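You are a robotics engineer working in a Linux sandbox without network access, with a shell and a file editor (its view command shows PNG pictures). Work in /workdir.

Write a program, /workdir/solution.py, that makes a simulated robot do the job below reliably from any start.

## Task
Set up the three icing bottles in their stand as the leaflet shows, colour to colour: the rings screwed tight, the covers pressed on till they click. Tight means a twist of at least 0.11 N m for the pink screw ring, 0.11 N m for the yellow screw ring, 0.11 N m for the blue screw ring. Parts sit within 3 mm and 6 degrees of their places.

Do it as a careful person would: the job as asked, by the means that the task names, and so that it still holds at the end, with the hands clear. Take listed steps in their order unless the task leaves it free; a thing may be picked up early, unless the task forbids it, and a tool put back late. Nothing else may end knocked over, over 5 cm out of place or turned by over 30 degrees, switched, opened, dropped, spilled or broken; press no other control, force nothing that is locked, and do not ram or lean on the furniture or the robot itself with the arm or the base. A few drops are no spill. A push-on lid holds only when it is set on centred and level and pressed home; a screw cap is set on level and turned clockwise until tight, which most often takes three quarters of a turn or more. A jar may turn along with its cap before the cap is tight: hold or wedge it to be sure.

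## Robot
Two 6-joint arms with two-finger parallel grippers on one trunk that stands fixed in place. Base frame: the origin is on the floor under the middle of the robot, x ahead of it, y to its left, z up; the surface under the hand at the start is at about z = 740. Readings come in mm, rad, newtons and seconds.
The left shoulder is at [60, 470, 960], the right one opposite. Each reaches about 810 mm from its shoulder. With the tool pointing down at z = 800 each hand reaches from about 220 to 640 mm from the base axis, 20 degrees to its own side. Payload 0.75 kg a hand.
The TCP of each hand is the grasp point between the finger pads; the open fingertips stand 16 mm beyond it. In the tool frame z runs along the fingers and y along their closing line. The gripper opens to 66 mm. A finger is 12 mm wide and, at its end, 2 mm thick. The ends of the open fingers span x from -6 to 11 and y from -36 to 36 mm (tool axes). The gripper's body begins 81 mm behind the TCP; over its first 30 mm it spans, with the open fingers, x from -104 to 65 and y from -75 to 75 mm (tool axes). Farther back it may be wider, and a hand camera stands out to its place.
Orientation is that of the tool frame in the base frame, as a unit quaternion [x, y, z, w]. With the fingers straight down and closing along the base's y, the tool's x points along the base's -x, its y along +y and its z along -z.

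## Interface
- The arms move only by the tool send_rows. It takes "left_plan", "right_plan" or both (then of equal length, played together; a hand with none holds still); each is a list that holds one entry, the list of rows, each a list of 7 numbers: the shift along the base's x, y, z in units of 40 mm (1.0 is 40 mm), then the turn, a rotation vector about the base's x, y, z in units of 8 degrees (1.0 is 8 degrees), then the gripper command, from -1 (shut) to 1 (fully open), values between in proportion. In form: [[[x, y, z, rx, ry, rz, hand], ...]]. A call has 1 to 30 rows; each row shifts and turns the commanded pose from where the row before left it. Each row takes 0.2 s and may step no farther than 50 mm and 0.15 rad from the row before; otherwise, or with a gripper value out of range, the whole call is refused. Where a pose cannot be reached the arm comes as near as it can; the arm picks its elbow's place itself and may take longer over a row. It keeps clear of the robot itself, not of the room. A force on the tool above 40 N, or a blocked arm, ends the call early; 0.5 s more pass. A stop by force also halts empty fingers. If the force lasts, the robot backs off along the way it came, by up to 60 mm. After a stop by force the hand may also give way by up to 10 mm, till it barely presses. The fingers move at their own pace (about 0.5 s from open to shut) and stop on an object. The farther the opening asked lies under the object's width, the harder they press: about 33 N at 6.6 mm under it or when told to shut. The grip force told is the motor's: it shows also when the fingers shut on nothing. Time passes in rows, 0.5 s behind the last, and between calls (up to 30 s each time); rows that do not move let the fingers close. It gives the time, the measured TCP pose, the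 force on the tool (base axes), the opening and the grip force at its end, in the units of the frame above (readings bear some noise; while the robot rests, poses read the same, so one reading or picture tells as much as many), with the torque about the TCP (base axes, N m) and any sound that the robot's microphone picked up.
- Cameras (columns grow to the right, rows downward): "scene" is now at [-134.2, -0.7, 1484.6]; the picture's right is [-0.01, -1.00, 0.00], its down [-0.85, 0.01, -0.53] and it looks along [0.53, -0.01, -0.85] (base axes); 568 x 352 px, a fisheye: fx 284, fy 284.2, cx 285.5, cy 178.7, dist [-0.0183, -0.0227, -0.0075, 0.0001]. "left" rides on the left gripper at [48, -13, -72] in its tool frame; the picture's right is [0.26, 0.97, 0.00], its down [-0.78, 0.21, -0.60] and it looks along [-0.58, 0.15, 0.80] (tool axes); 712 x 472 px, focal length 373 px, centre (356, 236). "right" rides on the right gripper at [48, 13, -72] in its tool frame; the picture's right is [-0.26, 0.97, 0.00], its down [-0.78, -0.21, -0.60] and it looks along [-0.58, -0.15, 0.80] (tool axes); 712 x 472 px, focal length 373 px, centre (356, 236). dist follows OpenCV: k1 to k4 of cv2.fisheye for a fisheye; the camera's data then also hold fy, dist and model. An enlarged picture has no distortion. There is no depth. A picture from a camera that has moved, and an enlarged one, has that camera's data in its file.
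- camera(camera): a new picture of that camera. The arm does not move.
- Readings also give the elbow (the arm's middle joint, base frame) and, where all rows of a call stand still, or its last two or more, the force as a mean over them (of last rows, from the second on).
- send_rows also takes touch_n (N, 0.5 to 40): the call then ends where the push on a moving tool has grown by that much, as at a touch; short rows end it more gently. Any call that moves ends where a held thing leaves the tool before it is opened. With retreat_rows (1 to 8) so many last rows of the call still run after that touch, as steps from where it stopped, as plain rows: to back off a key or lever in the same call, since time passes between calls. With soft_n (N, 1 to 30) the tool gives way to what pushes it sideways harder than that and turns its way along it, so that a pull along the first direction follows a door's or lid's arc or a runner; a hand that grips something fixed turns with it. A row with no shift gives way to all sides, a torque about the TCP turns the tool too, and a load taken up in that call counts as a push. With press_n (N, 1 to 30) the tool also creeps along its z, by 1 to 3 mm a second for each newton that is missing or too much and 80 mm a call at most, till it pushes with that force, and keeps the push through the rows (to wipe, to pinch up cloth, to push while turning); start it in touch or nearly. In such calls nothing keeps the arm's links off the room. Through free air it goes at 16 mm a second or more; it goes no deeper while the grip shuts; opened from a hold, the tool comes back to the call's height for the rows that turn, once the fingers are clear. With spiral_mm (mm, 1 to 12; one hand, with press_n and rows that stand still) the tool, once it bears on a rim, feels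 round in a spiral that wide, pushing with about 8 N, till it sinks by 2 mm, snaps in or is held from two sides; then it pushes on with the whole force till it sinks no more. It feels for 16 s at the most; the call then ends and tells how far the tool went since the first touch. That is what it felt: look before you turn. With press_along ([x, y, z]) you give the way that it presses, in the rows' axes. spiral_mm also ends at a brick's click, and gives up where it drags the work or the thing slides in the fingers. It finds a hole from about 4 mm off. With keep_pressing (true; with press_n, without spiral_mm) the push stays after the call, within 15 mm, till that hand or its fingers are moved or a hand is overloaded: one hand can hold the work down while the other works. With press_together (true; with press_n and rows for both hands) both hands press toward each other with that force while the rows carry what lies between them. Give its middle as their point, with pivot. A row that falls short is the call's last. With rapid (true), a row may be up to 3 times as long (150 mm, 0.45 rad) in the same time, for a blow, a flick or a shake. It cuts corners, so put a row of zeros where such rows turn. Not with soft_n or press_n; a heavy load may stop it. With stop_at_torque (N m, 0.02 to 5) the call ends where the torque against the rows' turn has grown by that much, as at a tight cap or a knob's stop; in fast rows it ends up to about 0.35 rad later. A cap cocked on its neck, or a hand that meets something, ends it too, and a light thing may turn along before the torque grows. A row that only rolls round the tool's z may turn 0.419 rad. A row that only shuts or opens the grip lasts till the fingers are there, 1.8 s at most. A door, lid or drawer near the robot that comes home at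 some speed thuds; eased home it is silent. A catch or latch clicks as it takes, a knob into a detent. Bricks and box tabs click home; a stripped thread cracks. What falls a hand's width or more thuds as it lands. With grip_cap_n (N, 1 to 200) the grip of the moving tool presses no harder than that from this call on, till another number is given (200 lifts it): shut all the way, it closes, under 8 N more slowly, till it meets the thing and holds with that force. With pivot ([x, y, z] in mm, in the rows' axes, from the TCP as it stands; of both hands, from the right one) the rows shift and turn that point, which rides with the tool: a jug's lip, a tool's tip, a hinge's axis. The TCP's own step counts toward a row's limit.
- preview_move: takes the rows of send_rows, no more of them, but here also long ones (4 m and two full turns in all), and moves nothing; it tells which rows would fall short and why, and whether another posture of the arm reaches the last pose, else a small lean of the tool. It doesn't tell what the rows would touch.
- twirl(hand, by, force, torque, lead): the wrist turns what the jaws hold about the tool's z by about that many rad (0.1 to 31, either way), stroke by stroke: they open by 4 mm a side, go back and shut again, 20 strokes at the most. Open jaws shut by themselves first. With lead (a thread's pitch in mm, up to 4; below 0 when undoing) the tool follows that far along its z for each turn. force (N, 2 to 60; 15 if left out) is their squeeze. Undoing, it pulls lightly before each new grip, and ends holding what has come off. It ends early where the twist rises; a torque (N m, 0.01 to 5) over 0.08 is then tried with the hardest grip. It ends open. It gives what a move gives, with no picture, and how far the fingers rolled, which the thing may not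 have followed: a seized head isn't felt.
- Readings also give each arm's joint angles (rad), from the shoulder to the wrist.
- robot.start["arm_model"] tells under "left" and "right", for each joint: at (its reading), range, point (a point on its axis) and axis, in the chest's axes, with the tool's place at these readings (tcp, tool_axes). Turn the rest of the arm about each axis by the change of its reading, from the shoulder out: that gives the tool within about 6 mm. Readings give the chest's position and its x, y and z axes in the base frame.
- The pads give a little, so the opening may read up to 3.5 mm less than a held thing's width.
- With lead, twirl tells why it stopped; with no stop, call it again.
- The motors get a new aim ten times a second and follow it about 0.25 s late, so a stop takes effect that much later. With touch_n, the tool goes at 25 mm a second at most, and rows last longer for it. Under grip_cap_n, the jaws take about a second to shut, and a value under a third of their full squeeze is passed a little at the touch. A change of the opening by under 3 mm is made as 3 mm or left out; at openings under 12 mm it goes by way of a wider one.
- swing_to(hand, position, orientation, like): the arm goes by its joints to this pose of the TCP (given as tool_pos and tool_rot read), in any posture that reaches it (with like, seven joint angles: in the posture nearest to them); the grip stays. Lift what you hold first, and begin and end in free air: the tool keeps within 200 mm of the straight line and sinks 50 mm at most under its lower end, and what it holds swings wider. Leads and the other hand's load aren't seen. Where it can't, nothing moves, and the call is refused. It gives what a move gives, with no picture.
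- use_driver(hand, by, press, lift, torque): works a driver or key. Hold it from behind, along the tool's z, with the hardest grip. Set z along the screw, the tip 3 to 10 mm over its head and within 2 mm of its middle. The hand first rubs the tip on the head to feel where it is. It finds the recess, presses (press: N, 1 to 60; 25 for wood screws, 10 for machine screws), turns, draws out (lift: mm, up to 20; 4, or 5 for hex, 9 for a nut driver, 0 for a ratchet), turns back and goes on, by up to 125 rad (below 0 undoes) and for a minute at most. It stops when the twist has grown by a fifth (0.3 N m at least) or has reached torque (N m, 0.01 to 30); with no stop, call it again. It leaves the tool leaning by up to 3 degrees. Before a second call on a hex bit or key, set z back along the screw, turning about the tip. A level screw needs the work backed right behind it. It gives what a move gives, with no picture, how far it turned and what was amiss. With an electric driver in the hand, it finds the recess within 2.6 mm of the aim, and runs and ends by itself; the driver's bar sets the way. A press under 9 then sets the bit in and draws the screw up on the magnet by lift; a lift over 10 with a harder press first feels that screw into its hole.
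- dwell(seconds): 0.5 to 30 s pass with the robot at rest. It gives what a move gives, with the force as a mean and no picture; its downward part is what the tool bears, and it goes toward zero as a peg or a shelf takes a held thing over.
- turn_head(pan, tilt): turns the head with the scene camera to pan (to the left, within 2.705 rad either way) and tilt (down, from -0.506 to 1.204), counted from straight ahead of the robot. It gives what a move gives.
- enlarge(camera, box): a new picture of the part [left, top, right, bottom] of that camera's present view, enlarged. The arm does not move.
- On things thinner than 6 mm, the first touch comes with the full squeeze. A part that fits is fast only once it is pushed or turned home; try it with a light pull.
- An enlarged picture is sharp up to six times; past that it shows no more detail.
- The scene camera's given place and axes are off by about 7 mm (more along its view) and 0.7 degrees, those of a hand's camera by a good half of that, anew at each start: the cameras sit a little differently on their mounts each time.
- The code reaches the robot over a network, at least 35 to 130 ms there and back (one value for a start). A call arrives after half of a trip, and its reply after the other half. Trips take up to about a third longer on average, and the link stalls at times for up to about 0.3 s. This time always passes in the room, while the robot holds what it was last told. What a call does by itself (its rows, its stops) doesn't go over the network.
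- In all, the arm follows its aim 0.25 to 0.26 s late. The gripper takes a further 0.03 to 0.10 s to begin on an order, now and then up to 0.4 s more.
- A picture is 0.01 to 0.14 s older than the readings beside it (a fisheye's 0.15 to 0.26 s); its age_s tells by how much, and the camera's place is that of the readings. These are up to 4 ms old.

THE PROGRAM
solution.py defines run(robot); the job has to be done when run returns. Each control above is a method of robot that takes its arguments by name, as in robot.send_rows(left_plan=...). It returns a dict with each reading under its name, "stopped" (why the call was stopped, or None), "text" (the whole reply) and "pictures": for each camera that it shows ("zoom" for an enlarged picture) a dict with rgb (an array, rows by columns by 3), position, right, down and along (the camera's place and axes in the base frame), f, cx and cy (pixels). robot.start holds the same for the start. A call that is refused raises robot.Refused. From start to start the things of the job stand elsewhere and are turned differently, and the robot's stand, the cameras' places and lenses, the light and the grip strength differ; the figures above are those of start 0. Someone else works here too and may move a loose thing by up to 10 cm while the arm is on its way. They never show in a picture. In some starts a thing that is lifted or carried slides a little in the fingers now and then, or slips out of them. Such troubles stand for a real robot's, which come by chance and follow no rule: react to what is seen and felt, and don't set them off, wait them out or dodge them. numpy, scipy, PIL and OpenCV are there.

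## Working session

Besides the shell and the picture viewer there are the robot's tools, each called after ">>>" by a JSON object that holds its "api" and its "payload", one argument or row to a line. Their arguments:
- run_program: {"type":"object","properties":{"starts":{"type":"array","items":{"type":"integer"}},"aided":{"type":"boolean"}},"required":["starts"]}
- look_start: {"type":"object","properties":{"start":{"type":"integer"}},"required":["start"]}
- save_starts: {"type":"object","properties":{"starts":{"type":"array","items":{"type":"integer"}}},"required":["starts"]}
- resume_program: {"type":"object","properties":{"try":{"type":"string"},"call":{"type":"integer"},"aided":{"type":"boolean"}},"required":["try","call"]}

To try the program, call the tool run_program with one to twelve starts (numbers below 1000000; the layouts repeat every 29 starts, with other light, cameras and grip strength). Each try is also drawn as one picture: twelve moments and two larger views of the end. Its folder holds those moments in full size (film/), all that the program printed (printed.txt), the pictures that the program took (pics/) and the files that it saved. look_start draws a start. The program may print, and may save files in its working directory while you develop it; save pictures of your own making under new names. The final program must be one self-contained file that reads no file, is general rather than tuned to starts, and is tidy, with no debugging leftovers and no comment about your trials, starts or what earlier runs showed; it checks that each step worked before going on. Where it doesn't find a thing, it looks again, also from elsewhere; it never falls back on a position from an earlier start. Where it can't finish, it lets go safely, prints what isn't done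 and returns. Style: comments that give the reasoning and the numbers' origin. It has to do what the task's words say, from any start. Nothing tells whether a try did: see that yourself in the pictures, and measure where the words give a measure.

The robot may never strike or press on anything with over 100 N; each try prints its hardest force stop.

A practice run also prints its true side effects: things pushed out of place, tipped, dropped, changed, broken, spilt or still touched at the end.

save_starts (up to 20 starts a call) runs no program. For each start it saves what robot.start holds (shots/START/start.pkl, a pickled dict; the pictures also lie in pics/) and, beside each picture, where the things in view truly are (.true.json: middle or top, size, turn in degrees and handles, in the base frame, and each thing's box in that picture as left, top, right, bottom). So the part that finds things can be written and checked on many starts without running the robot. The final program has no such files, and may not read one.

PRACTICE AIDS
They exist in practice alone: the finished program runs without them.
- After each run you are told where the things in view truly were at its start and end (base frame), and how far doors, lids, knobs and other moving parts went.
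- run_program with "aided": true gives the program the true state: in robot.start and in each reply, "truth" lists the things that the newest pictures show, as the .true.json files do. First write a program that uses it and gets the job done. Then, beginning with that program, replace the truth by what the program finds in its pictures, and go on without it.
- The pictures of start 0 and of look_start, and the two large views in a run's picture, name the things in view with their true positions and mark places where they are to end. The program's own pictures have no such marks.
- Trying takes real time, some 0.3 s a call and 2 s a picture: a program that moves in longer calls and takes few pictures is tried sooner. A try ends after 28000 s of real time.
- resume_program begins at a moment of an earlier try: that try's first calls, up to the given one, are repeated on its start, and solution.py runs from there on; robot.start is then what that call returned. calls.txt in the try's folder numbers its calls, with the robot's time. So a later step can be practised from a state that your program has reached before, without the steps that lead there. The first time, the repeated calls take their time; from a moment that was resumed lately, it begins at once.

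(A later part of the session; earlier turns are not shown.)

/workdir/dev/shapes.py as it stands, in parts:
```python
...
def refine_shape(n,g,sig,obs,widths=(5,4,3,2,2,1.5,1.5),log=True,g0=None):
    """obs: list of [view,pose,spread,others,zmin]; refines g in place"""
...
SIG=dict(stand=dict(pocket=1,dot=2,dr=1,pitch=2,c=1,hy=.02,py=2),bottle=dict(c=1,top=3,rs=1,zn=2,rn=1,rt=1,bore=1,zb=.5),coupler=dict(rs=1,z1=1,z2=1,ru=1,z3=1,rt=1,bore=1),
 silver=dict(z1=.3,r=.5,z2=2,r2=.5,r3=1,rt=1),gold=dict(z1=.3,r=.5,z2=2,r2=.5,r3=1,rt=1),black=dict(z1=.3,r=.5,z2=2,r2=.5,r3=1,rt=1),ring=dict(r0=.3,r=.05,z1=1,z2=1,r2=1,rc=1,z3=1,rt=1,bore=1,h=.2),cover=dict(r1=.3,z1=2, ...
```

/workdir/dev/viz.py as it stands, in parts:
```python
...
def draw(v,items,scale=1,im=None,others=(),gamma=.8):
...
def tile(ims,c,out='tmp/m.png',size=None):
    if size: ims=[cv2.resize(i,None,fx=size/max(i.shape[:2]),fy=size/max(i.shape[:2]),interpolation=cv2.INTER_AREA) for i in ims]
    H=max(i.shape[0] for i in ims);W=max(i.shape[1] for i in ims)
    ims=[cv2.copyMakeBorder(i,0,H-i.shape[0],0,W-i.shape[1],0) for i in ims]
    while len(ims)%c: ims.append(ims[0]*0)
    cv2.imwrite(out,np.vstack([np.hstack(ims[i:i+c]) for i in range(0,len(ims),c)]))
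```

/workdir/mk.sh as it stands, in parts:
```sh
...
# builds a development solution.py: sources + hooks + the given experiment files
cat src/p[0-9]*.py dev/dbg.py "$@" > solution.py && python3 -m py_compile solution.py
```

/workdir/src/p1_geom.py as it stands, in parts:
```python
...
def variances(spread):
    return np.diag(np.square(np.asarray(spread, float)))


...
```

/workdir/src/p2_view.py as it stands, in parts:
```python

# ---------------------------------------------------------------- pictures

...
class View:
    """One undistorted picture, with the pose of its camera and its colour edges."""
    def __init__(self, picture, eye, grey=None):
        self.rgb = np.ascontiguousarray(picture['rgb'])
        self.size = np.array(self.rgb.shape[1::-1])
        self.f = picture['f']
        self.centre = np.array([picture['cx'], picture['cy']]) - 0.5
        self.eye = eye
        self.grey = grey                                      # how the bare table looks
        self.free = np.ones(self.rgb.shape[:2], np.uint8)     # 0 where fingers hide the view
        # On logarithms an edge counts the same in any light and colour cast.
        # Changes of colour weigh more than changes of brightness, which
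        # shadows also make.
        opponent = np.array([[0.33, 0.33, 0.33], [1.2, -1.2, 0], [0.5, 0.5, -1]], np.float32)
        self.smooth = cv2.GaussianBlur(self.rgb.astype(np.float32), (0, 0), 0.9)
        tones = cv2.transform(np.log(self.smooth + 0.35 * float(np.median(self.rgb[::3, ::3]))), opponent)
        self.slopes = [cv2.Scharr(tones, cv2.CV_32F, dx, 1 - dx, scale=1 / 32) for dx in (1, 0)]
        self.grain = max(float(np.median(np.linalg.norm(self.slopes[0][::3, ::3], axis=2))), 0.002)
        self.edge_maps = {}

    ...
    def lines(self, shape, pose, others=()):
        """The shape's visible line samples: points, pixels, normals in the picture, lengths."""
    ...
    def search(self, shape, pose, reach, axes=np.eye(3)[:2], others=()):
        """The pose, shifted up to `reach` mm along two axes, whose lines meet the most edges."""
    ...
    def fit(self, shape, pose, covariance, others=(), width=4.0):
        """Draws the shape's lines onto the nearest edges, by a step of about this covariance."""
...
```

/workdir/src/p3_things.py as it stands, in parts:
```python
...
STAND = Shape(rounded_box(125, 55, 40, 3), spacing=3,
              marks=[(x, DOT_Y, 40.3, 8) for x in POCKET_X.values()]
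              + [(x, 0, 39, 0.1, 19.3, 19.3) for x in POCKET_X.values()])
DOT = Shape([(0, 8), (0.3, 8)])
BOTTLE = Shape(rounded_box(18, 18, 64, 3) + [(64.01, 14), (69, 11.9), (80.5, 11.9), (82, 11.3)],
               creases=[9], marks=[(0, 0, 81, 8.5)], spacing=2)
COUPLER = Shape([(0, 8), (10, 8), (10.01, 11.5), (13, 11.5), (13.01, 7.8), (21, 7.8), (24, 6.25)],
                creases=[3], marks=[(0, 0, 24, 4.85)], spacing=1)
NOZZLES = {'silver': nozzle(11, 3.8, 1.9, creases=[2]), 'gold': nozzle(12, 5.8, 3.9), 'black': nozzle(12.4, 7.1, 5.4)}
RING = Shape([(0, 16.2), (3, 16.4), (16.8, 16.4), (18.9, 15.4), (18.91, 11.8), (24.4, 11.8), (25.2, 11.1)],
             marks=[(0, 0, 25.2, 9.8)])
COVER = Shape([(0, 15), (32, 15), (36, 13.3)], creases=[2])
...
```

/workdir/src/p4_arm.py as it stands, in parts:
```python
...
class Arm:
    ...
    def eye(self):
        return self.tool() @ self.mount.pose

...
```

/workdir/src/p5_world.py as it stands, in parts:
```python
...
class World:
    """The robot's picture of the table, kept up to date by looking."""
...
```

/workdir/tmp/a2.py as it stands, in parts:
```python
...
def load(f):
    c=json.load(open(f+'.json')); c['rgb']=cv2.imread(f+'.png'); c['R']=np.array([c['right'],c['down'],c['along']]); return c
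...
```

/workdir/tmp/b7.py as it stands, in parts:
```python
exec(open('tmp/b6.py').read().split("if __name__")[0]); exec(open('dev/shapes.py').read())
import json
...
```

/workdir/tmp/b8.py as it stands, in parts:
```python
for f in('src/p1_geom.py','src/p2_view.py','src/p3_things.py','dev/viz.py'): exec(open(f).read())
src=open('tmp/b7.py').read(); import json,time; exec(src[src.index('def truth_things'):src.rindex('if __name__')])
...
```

```bash
cd /workdir; grep -v " move\|trial" runs/010_start5/log.txt | cut -c1-170 | head -120
```

```text
[7 8s] mount [-1.88  0.16  3.47] [110.13 110.26  99.21]
[13 18s] mount [-0.39  2.4   0.39] [116.86 111.3   99.66]
[24 22s] missing [] 6.893495479
[24 22s] pink cover [ 634.58 -182.43  754.  ] 0.3
[24 22s] yellow cover [ 634.66 -252.76  753.99] -10.9
[24 22s] blue cover [ 634.38 -112.1   753.99] -8.4
[24 22s] pink ring [ 559.36 -112.11  754.01] 1.7
[24 22s] yellow ring [ 559.44 -182.38  754.  ] -8.0
[24 22s] blue ring [ 559.49 -252.72  754.  ] -1.8
[24 22s] pink bottle [644.4  419.45 753.99] 9.0
[24 22s] yellow bottle [655.41 350.11 753.99] 9.1
[24 22s] blue bottle [633.24 488.66 753.99] 9.9
[24 22s] coupler [518.41 470.67 747.  ] 2.2
[24 22s] coupler [518.38 470.65 747.  ] 0.8
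[24 22s] coupler [518.37 470.66 747.  ] 1.3
[24 22s] silver nozzle [ 483.67 -253.04  754.  ] -3.8
[24 22s] gold nozzle [ 482.54 -112.01  754.  ] 1.4
[24 22s] black nozzle [ 482.96 -182.42  754.  ] -4.0
[24 22s] stand [511.04 110.57 740.02] -87.7
[26 33s]    sight pink bottle sup 0.89 len 394 chi 5.2 miss [-9.53 -0.45  1.36] [-2.36 -0.65 -0.45] -> [635.64 426.29 754.  ]
[26 33s]    sight yellow bottle sup 0.87 len 299 chi 1.3 miss [ 0.33 -0.38 -0.96] [-0.57 -0.27 -1.04] -> [646.6  358.13 753.99]
[26 33s]    sight blue bottle sup 0.95 len 283 chi 4.7 miss [ 1.57  0.85 -2.95] [-1.22 -0.32 -1.8 ] -> [622.6  498.92 753.97]
[26 33s] look left [554.67 413.5  937.24] off [ 0.78  0.12 -0.22 -2.65  0.55  2.45] play [ 0.02  0.01 -0.03 -0.15  0.06  0.05] mount [-1.91  0.11  3.46] [ 0.03 -0.01  0.0
[28 36s]    sight pink bottle sup 0.89 len 389 chi 0.6 miss [-1.15 -0.2  -0.16] [-0.12 -0.22 -0.19] -> [633.   430.4  754.03]
[28 36s]    sight yellow bottle sup 0.85 len 425 chi 0.4 miss [-0.11 -0.21  0.01] [ 0.14 -0.3  -0.08] -> [644.58 361.46 753.99]
[28 36s]    sight blue bottle sup 0.91 len 305 chi 0.9 miss [-0.18 -0.22  0.9 ] [ 0.11 -0.17 -0.75] -> [621.48 500.06 753.98]
[28 36s]    sight coupler sup 0.82 len 147 chi 1.3 miss [ 1.08 -0.29  0.06] [-0.06 -0.04 -3.35] -> [506.54 481.19 746.95]
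[28 36s]    sight coupler NONE
[28 36s]    sight coupler NONE
[28 36s]    sight coupler NONE
[28 36s]    sight coupler NONE
[28 36s] look left [616.38 383.15 933.72] off [ 0.63 -0.05  0.02 -2.58  0.6   2.28] play [-0.08  0.06 -0.05 -0.11 -0.48  0.19] mount [-1.93  0.12  3.43] [0.04 0.01 0.05]
[30 41s]    sight pink bottle sup 0.89 len 392 chi 0.3 miss [ 0.62 -0.19 -0.29] [ 0.13 -0.04  0.08] -> [632.43 431.17 754.03]
[30 41s]    sight yellow bottle sup 0.88 len 385 chi 0.5 miss [ 0.11  0.15 -0.33] [ 0.28 -0.11  0.43] -> [644.01 361.74 753.99]
[30 41s]    sight blue bottle sup 0.81 len 322 chi 0.4 miss [-0.16  0.19  0.61] [ 0.1  -0.07  0.22] -> [620.69 500.12 754.  ]
[30 41s] look left [600.78 456.9  931.45] off [ 0.58 -0.03 -0.01 -2.53  0.66  2.17] play [-0.01  0.08  0.14  0.06  0.41 -0.16] mount [-1.9   0.14  3.44] [ 0.06 -0.01  0.0
[32 44s]    sight pink bottle sup 0.87 len 392 chi 1.1 miss [1.24 0.9  0.61] [-0.   -0.51 -0.14] -> [632.09 432.86 754.05]
[32 44s]    sight blue bottle sup 0.87 len 391 chi 0.6 miss [-0.33 -0.08  0.46] [-0.11 -0.48 -0.54] -> [620.46 502.31 754.01]
[32 44s]    sight coupler NONE
[32 44s]    sight coupler NONE
[32 44s]    sight coupler NONE
[32 44s]    sight coupler NONE
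[32 44s]    sight coupler NONE
[32 44s]    sight coupler NONE
[32 44s] look left [462.24 471.98 897.59] off [ 0.34 -0.07  0.08 -2.51  0.68  1.89] play [ 0.09  0.18  0.31  0.38  0.75 -0.15] mount [-1.92  0.14  3.43] [0.05 0.01 0.05]
[34 48s]    sight pink cover sup 0.96 len 207 chi 2.3 miss [ 6.77 -4.93 -0.99] [-0.09 -0.15 -3.74] -> [ 627.24 -170.43  754.  ]
[34 48s]    sight blue cover sup 0.95 len 209 chi 2.6 miss [ 5.52 -4.47 -3.97] [ 0.22  0.15 18.37] -> [ 626.89 -100.23  753.95]
[34 48s]    sight stand sup 0.86 len 1191 chi 6.9 miss [-1.42  1.37  0.04] [-0.49  0.64 -0.19] -> [502.33 123.53 740.01]
[34 48s] look left [414.5  171.14 927.64] off [ 0.48  0.05 -0.08 -2.69  0.73  1.96] play [ 0.29  0.41  0.5  -0.67  1.12 -0.89] mount [-1.96  0.1   3.42] [0.03 0.03 0.05]
[36 52s]    sight yellow bottle sup 0.92 len 380 chi 2.3 miss [1.85 3.89 0.17] [-0.06  0.13  0.07] -> [644.36 363.54 754.01]
[36 52s]    sight stand NONE
[36 52s]    sight stand NONE
[36 52s] look left [429.04  88.07 904.21] off [ 0.44  0.06 -0.09 -2.63  0.62  1.85] play [ 0.17  0.09 -0.08  0.98 -0.94 -0.46] mount [-2.03  0.09  3.36] [0.03 0.1  0.05]
[38 56s]    sight pink cover sup 0.89 len 207 chi 0.5 miss [ 0.61 -2.04  0.3 ] [-0.09 -0.19  5.19] -> [ 628.06 -168.69  754.04]
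[38 56s]    sight yellow cover sup 0.72 len 175 chi 1.9 miss [ 1.99 -0.85 -0.48] [ 0.09 -0.13 -0.34] -> [ 629.2  -239.2   753.95]
[38 56s]    sight blue cover sup 0.79 len 205 chi 0.4 miss [ 0.36 -1.29 -0.81] [-0.01 -0.12  9.56] -> [627.56 -98.47 753.98]
[38 56s]    sight pink ring sup 0.91 len 223 chi 1.1 miss [-0.07 -1.79 -0.39] [ 0.16  0.04 -4.02] -> [552.38 -99.09 754.07]
[38 56s]    sight yellow ring sup 0.90 len 205 chi 0.4 miss [ 0.7  -3.5  -1.17] [ 0.32  0.11 -0.21] -> [ 553.18 -169.37  754.03]
[38 56s]    sight blue ring sup 0.94 len 193 chi 0.1 miss [ 0.29 -1.9  -0.56] [0.22 0.05 1.91] -> [ 553.87 -239.72  754.02]
[38 56s]    sight silver nozzle sup 0.95 len 92 chi 0.2 miss [ 0.25 -0.19 -0.29] [ 0.04 -0.18 -4.54] -> [ 478.16 -240.74  753.98]
[38 56s]    sight gold nozzle sup 0.82 len 131 chi 1.2 miss [ 0.38 -0.75  0.3 ] [ 0.06 -0.06 -2.69] -> [475.86 -99.85 754.03]
[38 56s]    sight black nozzle sup 0.77 len 102 chi 3.9 miss [ 1.39 -0.66 -0.95] [ 0.04 -0.12 14.68] -> [ 476.89 -170.55  753.88]
[38 56s]    sight stand NONE
[38 56s]    sight stand NONE
[38 56s] look left [463.16 187.39 879.3 ] off [ 0.49  0.04 -0.04 -2.64  0.59  1.82] play [-0.16  0.11  0.22 -1.09  0.3  -0.28] mount [-2.04  0.09  3.33] [0.03 0.11 0.05]
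[41 65s]    sight pink cover sup 0.95 len 213 chi 1.8 miss [-1.55 14.56  1.81] [ 0.95 -2.16 -0.1 ] -> [ 627.31 -169.37  754.05]
[41 65s]    sight yellow cover sup 0.95 len 215 chi 8.7 miss [ 6.64 -0.89 -3.74] [  0.11  -1.49 -27.42] -> [ 628.23 -240.55  753.91]
[41 65s]    sight blue cover sup 0.93 len 211 chi 4.0 miss [ 4.46  3.86 -4.77] [ 0.71 -0.9   6.32] -> [ 625.99 -100.27  753.98]
[41 65s]    sight pink ring sup 0.93 len 176 chi 1.2 miss [-1.96 -1.29  1.47] [-0.46  0.46 -1.51] -> [ 549.64 -101.74  754.06]
[41 65s]    sight yellow ring sup 0.85 len 234 chi 1.5 miss [-1.52 -0.64  1.38] [0.14 0.68 9.45] -> [ 549.31 -172.67  754.04]
[41 65s]    sight blue ring sup 0.94 len 238 chi 2.2 miss [-1.22 -0.3   1.23] [  0.34   0.67 -16.27] -> [ 549.29 -243.31  754.03]
[41 65s]    sight silver nozzle sup 0.76 len 168 chi 1.9 miss [-1.37  0.24  2.61] [  0.11   0.74 -24.84] -> [ 473.82 -243.57  754.02]
[41 65s]    sight gold nozzle sup 0.89 len 131 chi 2.8 miss [ 0.9  -0.26 -1.51] [ 0.2  -0.44 -7.4 ] -> [ 471.95 -103.27  753.99]
[41 65s]    sight black nozzle sup 0.93 len 137 chi 0.7 miss [-0.01  0.2  -1.12] [ 0.46 -0.41 -4.09] -> [ 472.26 -173.69  753.89]
[41 65s] look right [ 459.57 -211.73  924.05] off [-0.3   0.08 -0.24 -0.19  1.2   4.3 ] play [-0.01  0.01 -0.03 -0.01  0.12  0.08] mount [-0.44  2.41  0.35] [ 0.01 -0.1  
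[43 68s]    sight pink cover sup 0.91 len 164 chi 1.9 miss [-2.01 -1.17 -0.24] [ 0.65 -0.34 -3.32] -> [ 621.57 -174.39  754.07]
[43 68s]    sight yellow cover sup 0.93 len 225 chi 4.3 miss [ 1.11  0.12 -4.13] [ 0.47 -0.51 -1.09] -> [ 621.5  -245.42  753.92]
[43 68s]    sight blue cover sup 0.93 len 215 chi 2.4 miss [ 2.43  3.74 -4.87] [ 0.1  -0.46  6.36] -> [ 621.53 -104.6   753.96]
[43 68s]    sight pink ring sup 0.93 len 232 chi 4.1 miss [-1.38 -1.93  3.89] [-0.46  0.4   0.54] -> [ 546.57 -104.03  754.14]
[43 68s]    sight yellow ring sup 0.90 len 252 chi 2.9 miss [-0.59 -0.64  1.17] [ -0.55   0.08 -20.28] -> [ 546.56 -174.39  754.07]
[43 68s]    sight blue ring sup 0.94 len 209 chi 0.7 miss [-0.41 -0.11  0.36] [ 0.3   0.11 -5.51] -> [ 546.52 -244.76  754.06]
[43 68s]    sight black nozzle sup 0.87 len 136 chi 1.2 miss [ 0.14 -0.35 -0.44] [ 0.58  0.05 -9.  ] -> [ 470.52 -174.69  753.86]
[43 68s]    sight stand sup 0.84 len 1239 chi 2.1 miss [-0.07  1.24 -0.23] [-0.17 -0.39  0.07] -> [498.63 118.29 740.02]
[43 68s] look right [ 532.78 -216.03  911.36] off [-0.17 -0.3   0.34 -0.4   0.92  4.68] play [ 0.04  0.01 -0.37 -0.64 -1.5  -0.47] mount [-0.51  2.4   0.27] [ 0.02 -0.03 
[45 73s]    sight pink cover sup 0.96 len 213 chi 3.7 miss [ 3.38 -0.94  0.41] [-0.16 -0.8   3.48] -> [ 621.43 -174.78  754.05]
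[45 73s]    sight yellow cover sup 0.91 len 211 chi 1.4 miss [ 3.2  -2.3  -3.47] [-0.03 -0.5   3.32] -> [ 621.71 -245.22  753.9 ]
[45 73s]    sight pink ring sup 0.95 len 250 chi 3.3 miss [-1.62 -0.    4.01] [ 0.38  0.39 -3.14] -> [ 546.37 -104.03  754.14]
[45 73s]    sight yellow ring sup 0.95 len 238 chi 1.9 miss [-0.79  0.1   1.79] [ 0.16  0.33 -3.93] -> [ 546.41 -174.22  754.11]
[45 73s]    sight blue ring sup 0.90 len 226 chi 0.6 miss [-0.29 -0.13  0.31] [ 0.25  0.23 -1.74] -> [ 546.39 -244.47  754.1 ]
[45 73s]    sight silver nozzle sup 0.89 len 155 chi 0.1 miss [-0.08  0.13  0.03] [-0.2   0.11 -8.62] -> [ 470.87 -244.59  754.03]
[45 73s]    sight black nozzle sup 0.90 len 136 chi 0.1 miss [ 0.06 -0.14 -0.31] [-0.22 -0.18  2.9 ] -> [ 471.01 -174.21  753.84]
[45 73s] look right [ 490.2  -134.81  899.72] off [-0.13 -0.11  0.16 -0.3   0.88  4.62] play [ 0.37  0.54  0.63  1.57  0.83 -0.2 ] mount [-0.53  2.48  0.24] [ 0.09  0.01 
[47 76s]    sight pink ring sup 0.90 len 120 chi 1.2 miss [0.66 1.02 1.31] [0.41 0.08 0.28] -> [ 546.08 -103.78  754.14]
[47 76s]    sight pink bottle sup 0.87 len 383 chi 6.5 miss [1.08 3.74 3.09] [ 0.45  0.11 -0.04] -> [632.45 426.75 754.07]
[47 76s]    sight yellow bottle sup 0.87 len 380 chi 1.1 miss [-0.16  0.12  0.95] [0.24 0.09 0.09] -> [643.22 357.34 754.02]
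[47 76s]    sight blue bottle sup 0.76 len 330 chi 0.2 miss [0.45 0.8  0.12] [ 0.08  0.07 -0.22] -> [621.91 496.13 754.02]
[47 76s]    sight stand sup 0.85 len 1323 chi 8.3 miss [ 1.11 -0.23 -1.05] [0.35 0.58 0.32] -> [499.53 118.56 739.91]
[47 76s] look right [380.8   -6.71 932.03] off [-0.16  0.16 -0.31 -0.3   1.29  4.57] play [0.15 0.74 0.77 0.05 2.33 0.7 ] mount [-0.58  2.6   0.24] [0.16 0.04 0.01]
[49 80s]    sight pink cover sup 0.97 len 211 chi 1.0 miss [ 1.46  0.45 -0.89] [ 0.16 -0.52  9.73] -> [ 621.85 -174.68  754.02]
[49 80s]    sight yellow cover sup 0.94 len 211 chi 0.6 miss [ 2.43 -0.42 -2.11] [ 0.01 -0.34 -0.91] -> [ 622.23 -245.    753.87]
[49 80s]    sight blue cover sup 0.82 len 211 chi 3.4 miss [ 1.22  0.27 -2.21] [-0.2   0.21 21.85] -> [ 622.26 -104.47  753.83]
[49 80s]    sight pink ring sup 0.96 len 229 chi 1.3 miss [-0.97 -0.46  2.01] [0.03 0.29 1.01] -> [ 546.97 -104.3   754.15]
[49 80s]    sight yellow ring sup 0.88 len 233 chi 0.4 miss [ 0.32 -0.09  0.01] [-0.    0.17  0.87] -> [ 546.93 -174.65  754.12]
[49 80s]    sight blue ring sup 0.93 len 179 chi 0.5 miss [ 0.17 -0.13  0.25] [ 0.08  0.24 -0.96] -> [ 546.88 -244.96  754.13]
[49 80s]    sight silver nozzle sup 0.81 len 157 chi 0.6 miss [ 0.24  0.2  -0.54] [-0.14 -0.05 -3.45] -> [ 471.37 -245.02  754.05]
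[49 80s]    sight black nozzle sup 0.90 len 137 chi 0.3 miss [ 0.25  0.1  -0.85] [ 0.03 -0.4  -3.62] -> [ 471.43 -174.63  753.86]
[49 80s] look right [ 430.23 -176.72  904.55] off [-0.16  0.13 -0.26 -0.32  1.27  4.59] play [-0.02 -0.09  0.26 -0.03  1.24  0.48] mount [-0.57  2.58  0.25] [0.15 0.04 0.
[50 84s] pink cover [ 621.99 -174.71  754.02] 1.6
[50 84s] yellow cover [ 622.39 -245.02  753.87] -29.8
[50 84s] blue cover [ 622.28 -104.47  753.82] 6.0
[50 84s] pink ring [ 546.99 -104.3   754.14] -0.5
[50 84s] yellow ring [ 546.93 -174.66  754.12] -12.6
[50 84s] blue ring [ 546.85 -244.98  754.13] -10.5
[50 84s] pink bottle [632.57 427.2  754.05] 8.8
[50 84s] yellow bottle [643.36 357.86 754.03] 8.8
[50 84s] blue bottle [621.96 496.63 754.03] 8.8
[50 84s] coupler [507.7  479.17 746.94] 0.7
[50 84s] coupler [507.31 478.95 747.  ] 0.8
[50 84s] coupler [507.3  478.95 747.  ] 1.3
[50 84s] silver nozzle [ 471.34 -245.03  754.05] -13.8
```

```bash
cd /workdir && python3 - <<'E'
s=open('src/p2_view.py').read()
a=s.index("        # On logarithms an edge"); b=s.index("        self.grain =")
s=s[:a]+'''        # Taken relative to its surroundings, an edge counts the same in any
        # light and colour cast. Changes of colour weigh more than changes of
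        # brightness, which shadows also make.
        opponent = np.array([[0.33, 0.33, 0.33], [1.2, -1.2, 0], [0.5, 0.5, -1]], np.float32)
        self.smooth = cv2.GaussianBlur(self.rgb.astype(np.float32), (0, 0), 0.9)
        surroundings = cv2.blur(self.smooth, (25, 25)) + 0.35 * float(np.median(self.rgb[::3, ::3]))
        self.slopes = [cv2.transform(cv2.Scharr(self.smooth, cv2.CV_32F, dx, 1 - dx, scale=1 / 32) / surroundings,
                                     opponent) for dx in (1, 0)]
'''+s[b:]
open('src/p2_view.py','w').write(s)
E
cat > dev/off.py <<'E'
import glob,sys,time,copy
for f in sorted(glob.glob('src/p[0-9]*.py'))+['dev/viz.py','dev/shapes.py']: exec(compile(open(f).read(),f,'exec'))
def unpng(p):
    p=dict(p); p['rgb']=cv2.imdecode(np.frombuffer(p.pop('png'),np.uint8),1); return p
def shape_of(n):
    k=n.split()[-1]
    return NOZZLES[n.split()[0]] if k=='nozzle' else dict(stand=STAND,bottle=BOTTLE,coupler=COUPLER,ring=RING,cover=COVER,dot=DOT)[k]
def kind(n): return n.split()[0] if n.endswith('nozzle') else n.split()[-1]
class Run:
    def __init__(s,d):
        s.d=d=d if '/' in d else 'runs/'+d; s.start,s.calls=pickle.load(open(d+'/calls.pkl','rb')); s.views=pickle.load(open(d+'/views.pkl','rb'))
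    def pic(s,n):
        while not s.calls[n-1][2]['pictures']: n-=1
        return unpng(list(s.calls[n-1][2]['pictures'].values())[0])
    def view(s,r):
        v=View(s.pic(r['call']),r['eye'],r.get('grey')); v.free=cv2.imdecode(np.frombuffer(r['free'],np.uint8),0); return v
    def at(s,n): return min(s.views,key=lambda r:abs(r['call']-n))
    def overlay(s,n,scale=1,crop=None):
        r=s.at(n); im=draw(s.view(r),[(shape_of(a),p) for a,p in r['things']],scale)
        if crop: im=im[crop[1]*scale:crop[3]*scale,crop[0]*scale:crop[2]*scale]
        im=im[::-1,::-1].copy(); cv2.putText(im,str(r['call']),(4,18),0,.6,(255,255,255),2); return im
E
cat > tmp/c1.py <<'E'
exec(open('dev/off.py').read())
P=dict(stand=dict(pocket=19.3,dot=39,dr=8,pitch=80,c=3,hx=125,hy=55,dz=.3,py=0,pz=1),bottle=dict(c=3,a=18,top=64,rs=14,zn=69,rn=11.9,rt=11.3,bore=8.5,zb=81),
 coupler=dict(rs=8,z1=10,rf=11.5,z2=13,ru=7.8,z3=21,rt=6.25,bore=4.85),silver=dict(rf=11,z1=.8,r=9.2,z2=11,r2=9.1,r3=3.8,rt=1.9),gold=dict(rf=11,z1=.8,r=9.2,z2=12,r2=9.1,r3=5.8,rt=3.9),black=dict(rf=11,z1=.8,r=9.2,z2=12.4,r2=9.1,r3=7.1,rt=5.4),
 ring=dict(r0=16.2,r=16.4,z1=16.8,z2=18.9,r2=15.4,rc=11.8,z3=24.4,h=25.2,rt=11.1,bore=9.8),cover=dict(r=15,r1=15,z1=32,h=36,rt=13.3))
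O={k:[] for k in P}
for d in sys.argv[1:]:
    R=Run(d)
    for r in R.views:
        v=R.view(r); T=[(shape_of(n),p) for n,p in r['things']]
        for i,(n,p) in enumerate(r['things']):
            oth=T[:i]+T[i+1:]
            if n=='coupler': oth=[o for o in oth if o[0] is not COUPLER]+([(World.HOLE,p)] if p[2,3]<750 else [])
            if np.linalg.norm(p[:3,3]-v.eye[:3,3])>330 or len(v.lines(T[i][0],p,oth)[0])<40: continue
            f=v.fit(T[i][0],v.search(T[i][0],p,3,others=oth),variances([2,2,2,.005,.005,.01]),oth,3)
            if f.support>.55: O[kind(n)].append([v,f.pose,[5,5,5,.003,.003,.01],oth,0,1,p,n])
SIG['stand'].update(hx=.5,hy=.02,pz=1,dz=.3); SIG['cover'].update(h=.5); SIG['bottle'].update(a=.3); SIG['ring'].update(r=.02)
for k in P:
    refine_shape(k,P[k],SIG[k],O[k],widths=(3,2,2,1.5,1.2,1.2))
    for n in sorted({o[7] for o in O[k]}):
        e=[(np.linalg.norm(o[1][:3,3]-o[0].eye[:3,3])/np.linalg.norm(o[6][:3,3]-o[0].eye[:3,3])-1)*100 for o in O[k] if o[7]==n]
        print('      ',n,len(e),'depth%% %.2f ± %.2f'%(np.mean(e),np.std(e)))
R=Run(sys.argv[1]); tile([R.overlay(n) for n in(34,36,38,49)],2)
E
python3 tmp/c1.py 010_start5 010_start0
```

```text
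stand 5 pocket=18.92±0.04 dot=38.88±0.10 dr=8.24±0.03 pitch=80.95±0.14 c=2.53±0.25 hy=55.00±0.02 py=-0.65±0.09 hx=126.07±0.15 pz=1.03±0.14 dz=0.08±0.15
       stand 5 depth% 0.45 ± 0.42
bottle 24 c=4.25±0.10 top=64.53±0.10 rs=13.89±0.28 zn=69.40±1.30 rn=11.56±0.04 rt=11.36±0.03 bore=7.94±0.02 zb=80.88±0.05 a=18.15±0.03
       blue bottle 8 depth% -0.04 ± 0.24
       pink bottle 8 depth% -0.21 ± 0.17
       yellow bottle 8 depth% -0.60 ± 0.81
coupler 12 rs=6.82±0.12 z1=12.59±0.16 z2=12.70±0.12 ru=7.62±0.06 z3=20.90±0.31 rt=6.46±0.07 bore=4.57±0.04
       coupler 12 depth% -1.75 ± 0.22
silver 6 z1=0.54±0.20 r=8.86±0.06 z2=11.03±0.54 r2=8.57±0.12 r3=3.06±0.13 rt=1.17±0.17
       silver nozzle 6 depth% -3.90 ± 1.12
gold 4 z1=0.91±0.27 r=7.97±0.18 z2=13.36±0.74 r2=8.41±0.12 r3=5.48±0.15 rt=2.95±0.24
       gold nozzle 4 depth% -1.96 ± 0.22
black 8 z1=0.95±0.26 r=9.49±0.10 z2=13.70±1.45 r2=8.60±0.17 r3=6.84±0.08 rt=4.37±0.15
       black nozzle 8 depth% -1.54 ± 0.36
ring 26 r0=16.14±0.06 r=16.40±0.02 z1=16.81±0.21 z2=19.66±0.31 r2=15.34±0.17 rc=11.46±0.04 z3=25.60±0.14 rt=11.10±1.00 bore=9.64±0.02 h=25.30±0.12
       blue ring 8 depth% -1.39 ± 0.53
       pink ring 10 depth% -2.03 ± 0.23
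       yellow ring 8 depth% -1.53 ± 0.34
cover 17 r1=15.21±0.06 z1=31.25±0.29 rt=13.53±0.04 h=36.29±0.15
       blue cover 3 depth% 2.38 ± 0.71
       pink cover 8 depth% 1.33 ± 0.62
       yellow cover 6 depth% 3.05 ± 0.43
```

View /workdir/tmp/m.png

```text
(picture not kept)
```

```bash
cd /workdir && sed -n '/trial/,$p' runs/010_start5/log.txt | cut -c1-140 | head -40
```

```text
[50 84s] trial
[51 88s]  move left 17 at [494.19 191.48 888.47] err [ -0.47   1.01 -11.53] dq [-5 25 -4 11  2 -3] w [ 2 19  5  4  5  3] F [1.1, -1.0, 2.5] 
[52 89s]  move left 1 at [492.79 192.07 896.6 ] err [-1.87  1.53 -3.34] dq [ 0  5  1 -1  8 -2] w [ 2 20  5  3  3  3] F [3.8, -2.6, -1.9] op 
[53 90s]  move left 1 at [495.06 190.86 900.77] err [0.35 0.41 0.71] dq [ 1 -2  2 -5 -2 -2] w [ 2 20  5  3  3  3] F [-0.2, 0.3, -2.4] op 66.
[54 91s]  move left 1 at [494.8  189.7  901.22] err [ 0.15 -0.76  1.17] dq [ 1 -4  4  2 -6  2] w [ 2 20  4  3  3  3] F [6.5, -3.5, 0.3] op 6
[55 92s]  move left 1 at [494.26 190.49 899.67] err [-0.28 -0.04 -0.42] dq [ 1 -1  3 -1 -3  6] w [ 2 20  4  3  3  3] F [2.4, -0.4, -1.8] op 
[56 92s]  move left 2 at [494.22 191.84 896.52] err [-0.43  1.37  0.52] dq [-2 -3  3  1  3 -5] w [ 2 21  4  3  3  3] F [-4.0, 2.6, -0.3] op 
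[57 94s]  move left 3 at [494.84 190.68 893.11] err [0.19 0.21 1.11] dq [-1 -5  5  2 -5 -4] w [ 2 21  3  3  3  3] F [2.4, -0.9, 2.5] op 66.0
[58 95s]  move left 3 at [494.46 191.22 885.23] err [-0.19  0.75 -2.77] dq [ 0  2  6 -1 -6  4] w [ 2 21  3  3  3  3] F [-1.7, 1.4, 1.6] op 6
[58 95s] trial
[59 98s]  move left 11 at [527.08 287.65 903.03] err [0.69 0.74 3.03] dq [  6   0 -11 -25  17  17] w [ 2 21  3  3  3  3] F [1.9, -0.6, 2.8] 
[60 99s]  move left 1 at [526.29 285.49 898.97] err [-0.15 -1.27 -1.16] dq [ 2  5 -4  1  4 -2] w [ 2 21  3  3  3  3] F [1.2, -0.2, 1.7] op 6
[61 100s]  move left 1 at [525.9  286.96 900.64] err [-0.71  0.2   0.85] dq [ 0 -3  1  1  3  2] w [ 2 20  3  3  3  3] F [3.9, -1.5, -0.9] op
[62 101s]  move left 1 at [527.21 286.78 902.35] err [ 0.72 -0.07  2.29] dq [-1 -3 -2  0  1  2] w [ 2 20  3  3  3  3] F [5.9, -3.7, 0.5] op 
[63 101s]  move left 1 at [526.12 287.43 899.43] err [-0.33  0.54 -0.64] dq [ 0 -2  6 -1 -6  3] w [ 2 20  3  3  3  3] F [2.2, -0.5, 2.0] op 
[64 102s]  move left 1 at [526.6  287.04 898.73] err [ 0.22  0.13 -1.25] dq [ 0  2  1 -1 -4  2] w [ 2 20  3  3  3  3] F [0.7, -0.4, 1.1] op 
[65 103s]  move left 2 at [526.88 286.94 896.02] err [0.5  0.03 0.02] dq [ 0  0  0 -1 -2  3] w [ 2 20  3  3  3  3] F [0.4, -0.7, 2.7] op 66.
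[66 104s]  move left 3 at [526.91 287.   892.56] err [0.52 0.09 0.56] dq [ 0 -1  0 -1 -1  2] w [ 2 20  3  3  3  3] F [2.1, -0.6, 1.3] op 66.
[67 106s]  move left 3 at [525.87 287.51 887.34] err [-0.52  0.6  -0.66] dq [ 0 -2  7 -1 -6  1] w [ 2 20  3  3  3  3] F [1.1, -0.4, 2.9] op 
[67 106s] trial
[68 108s]  move left 7 at [478.57 289.76 901.78] err [ 0.71 -0.5   1.78] dq [  4   2 -10  -9  12   9] w [ 2 20  3  3  3  3] F [1.7, 0.7, 2.2
[69 108s]  move left 1 at [478.04 289.21 898.83] err [ 0.13 -0.96 -1.24] dq [ 3  1  3 -3 -7  6] w [ 2 20  3  3  3  3] F [1.2, -0.8, 1.6] op 
[70 109s]  move left 1 at [476.95 290.87 898.4 ] err [-0.99  0.7  -1.4 ] dq [-3  1  3  5  1 -4] w [ 2 20  3  3  3  3] F [-3.6, -0.2, -0.8] o
[71 110s]  move left 1 at [478.3  290.8  900.86] err [0.42 0.54 0.84] dq [ 0 -2  0 -4  0 -4] w [ 2 20  3  2  3  3] F [-0.6, 0.5, -2.4] op 66
[72 111s]  move left 1 at [478.09 289.25 901.5 ] err [ 0.27 -1.02  1.42] dq [ 0 -5  3  4 -6 -5] w [ 2 20  3  2  3  3] F [5.4, -3.0, -0.5] op
[73 112s]  move left 1 at [477.73 290.54 900.88] err [-0.07  0.24  0.9 ] dq [-1 -3  2  1 -1  0] w [ 2 20  3  2  3  3] F [-1.8, 0.5, 0.4] op 
[74 113s]  move left 3 at [476.79 291.38 895.55] err [-1.06  1.12 -0.45] dq [-2 -1  3  1  2 -2] w [ 2 20  3  2  3  3] F [1.1, -0.6, 1.5] op 
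[75 114s]  move left 2 at [477.55 290.85 890.84] err [-0.3   0.59 -1.16] dq [-2  3 -1  2  4 -2] w [ 2 20  3  2  3  3] F [0.5, 0.0, 3.1] op 6
[76 115s]  move left 2 at [478.33 289.54 888.1 ] err [ 0.48 -0.72  0.1 ] dq [ 2 -1  1 -3 -6  3] w [ 2 20  3  2  3  3] F [1.2, -1.0, 1.9] op 
[76 115s] trial
[77 118s]  move left 14 at [534.16 154.6  895.74] err [-0.17 -0.44 -4.26] dq [-2  7  2  8 -5 -7] w [ 2 20  3  2  3  3] F [1.5, -1.7, 2.3] op
[78 119s]  move left 1 at [533.7  155.92 896.85] err [-0.64  0.84 -3.11] dq [ 2  4  3 -8  0  7] w [ 2 20  3  2  3  2] F [1.1, -0.1, -2.8] op
[79 120s]  move left 1 at [533.89 155.08 900.92] err [-0.41  0.06  0.94] dq [ 0 -3  3  1  0  4] w [ 2 20  3  2  3  2] F [6.0, -3.8, -1.0] op
[80 121s]  move left 3 at [534.83 155.41 896.46] err [0.5  0.37 0.46] dq [-2 -3  4  3 -5 -8] w [ 2 21  3  2  3  2] F [1.5, -1.4, 1.7] op 66.
[81 122s]  move left 3 at [534.11 155.59 891.06] err [-0.22  0.55 -0.94] dq [ 0 -2  7 -1 -5 -7] w [ 2 21  3  2  3  2] F [1.4, -2.1, 3.0] op 
[82 123s]  move left 2 at [534.12 155.29 886.94] err [-0.21  0.25 -1.06] dq [ 0 -2  7 -1 -6  0] w [ 2 21  3  2  3  2] F [2.0, -0.8, 2.3] op 
[82 123s] trial
[83 126s]  move left 10 at [535.05 230.54 902.34] err [-0.32 -0.68  2.34] dq [-3 -1 -6 13  9 -7] w [ 2 21  3  2  3  2] F [1.5, -0.5, 1.8] op
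[84 127s]  move left 1 at [535.27 231.21 900.1 ] err [-0.18 -0.04  0.03] dq [-2  0 -1  7  2 -3] w [ 2 21  3  4  3  2] F [1.1, -0.6, 3.1] op 
[85 128s]  move left 3 at [535.6  232.04 895.1 ] err [ 0.23  0.82 -0.91] dq [-1  1  1 -1 -1 -4] w [ 2 21  3  4  3  2] F [0.5, 0.2, 2.3] op 6
```

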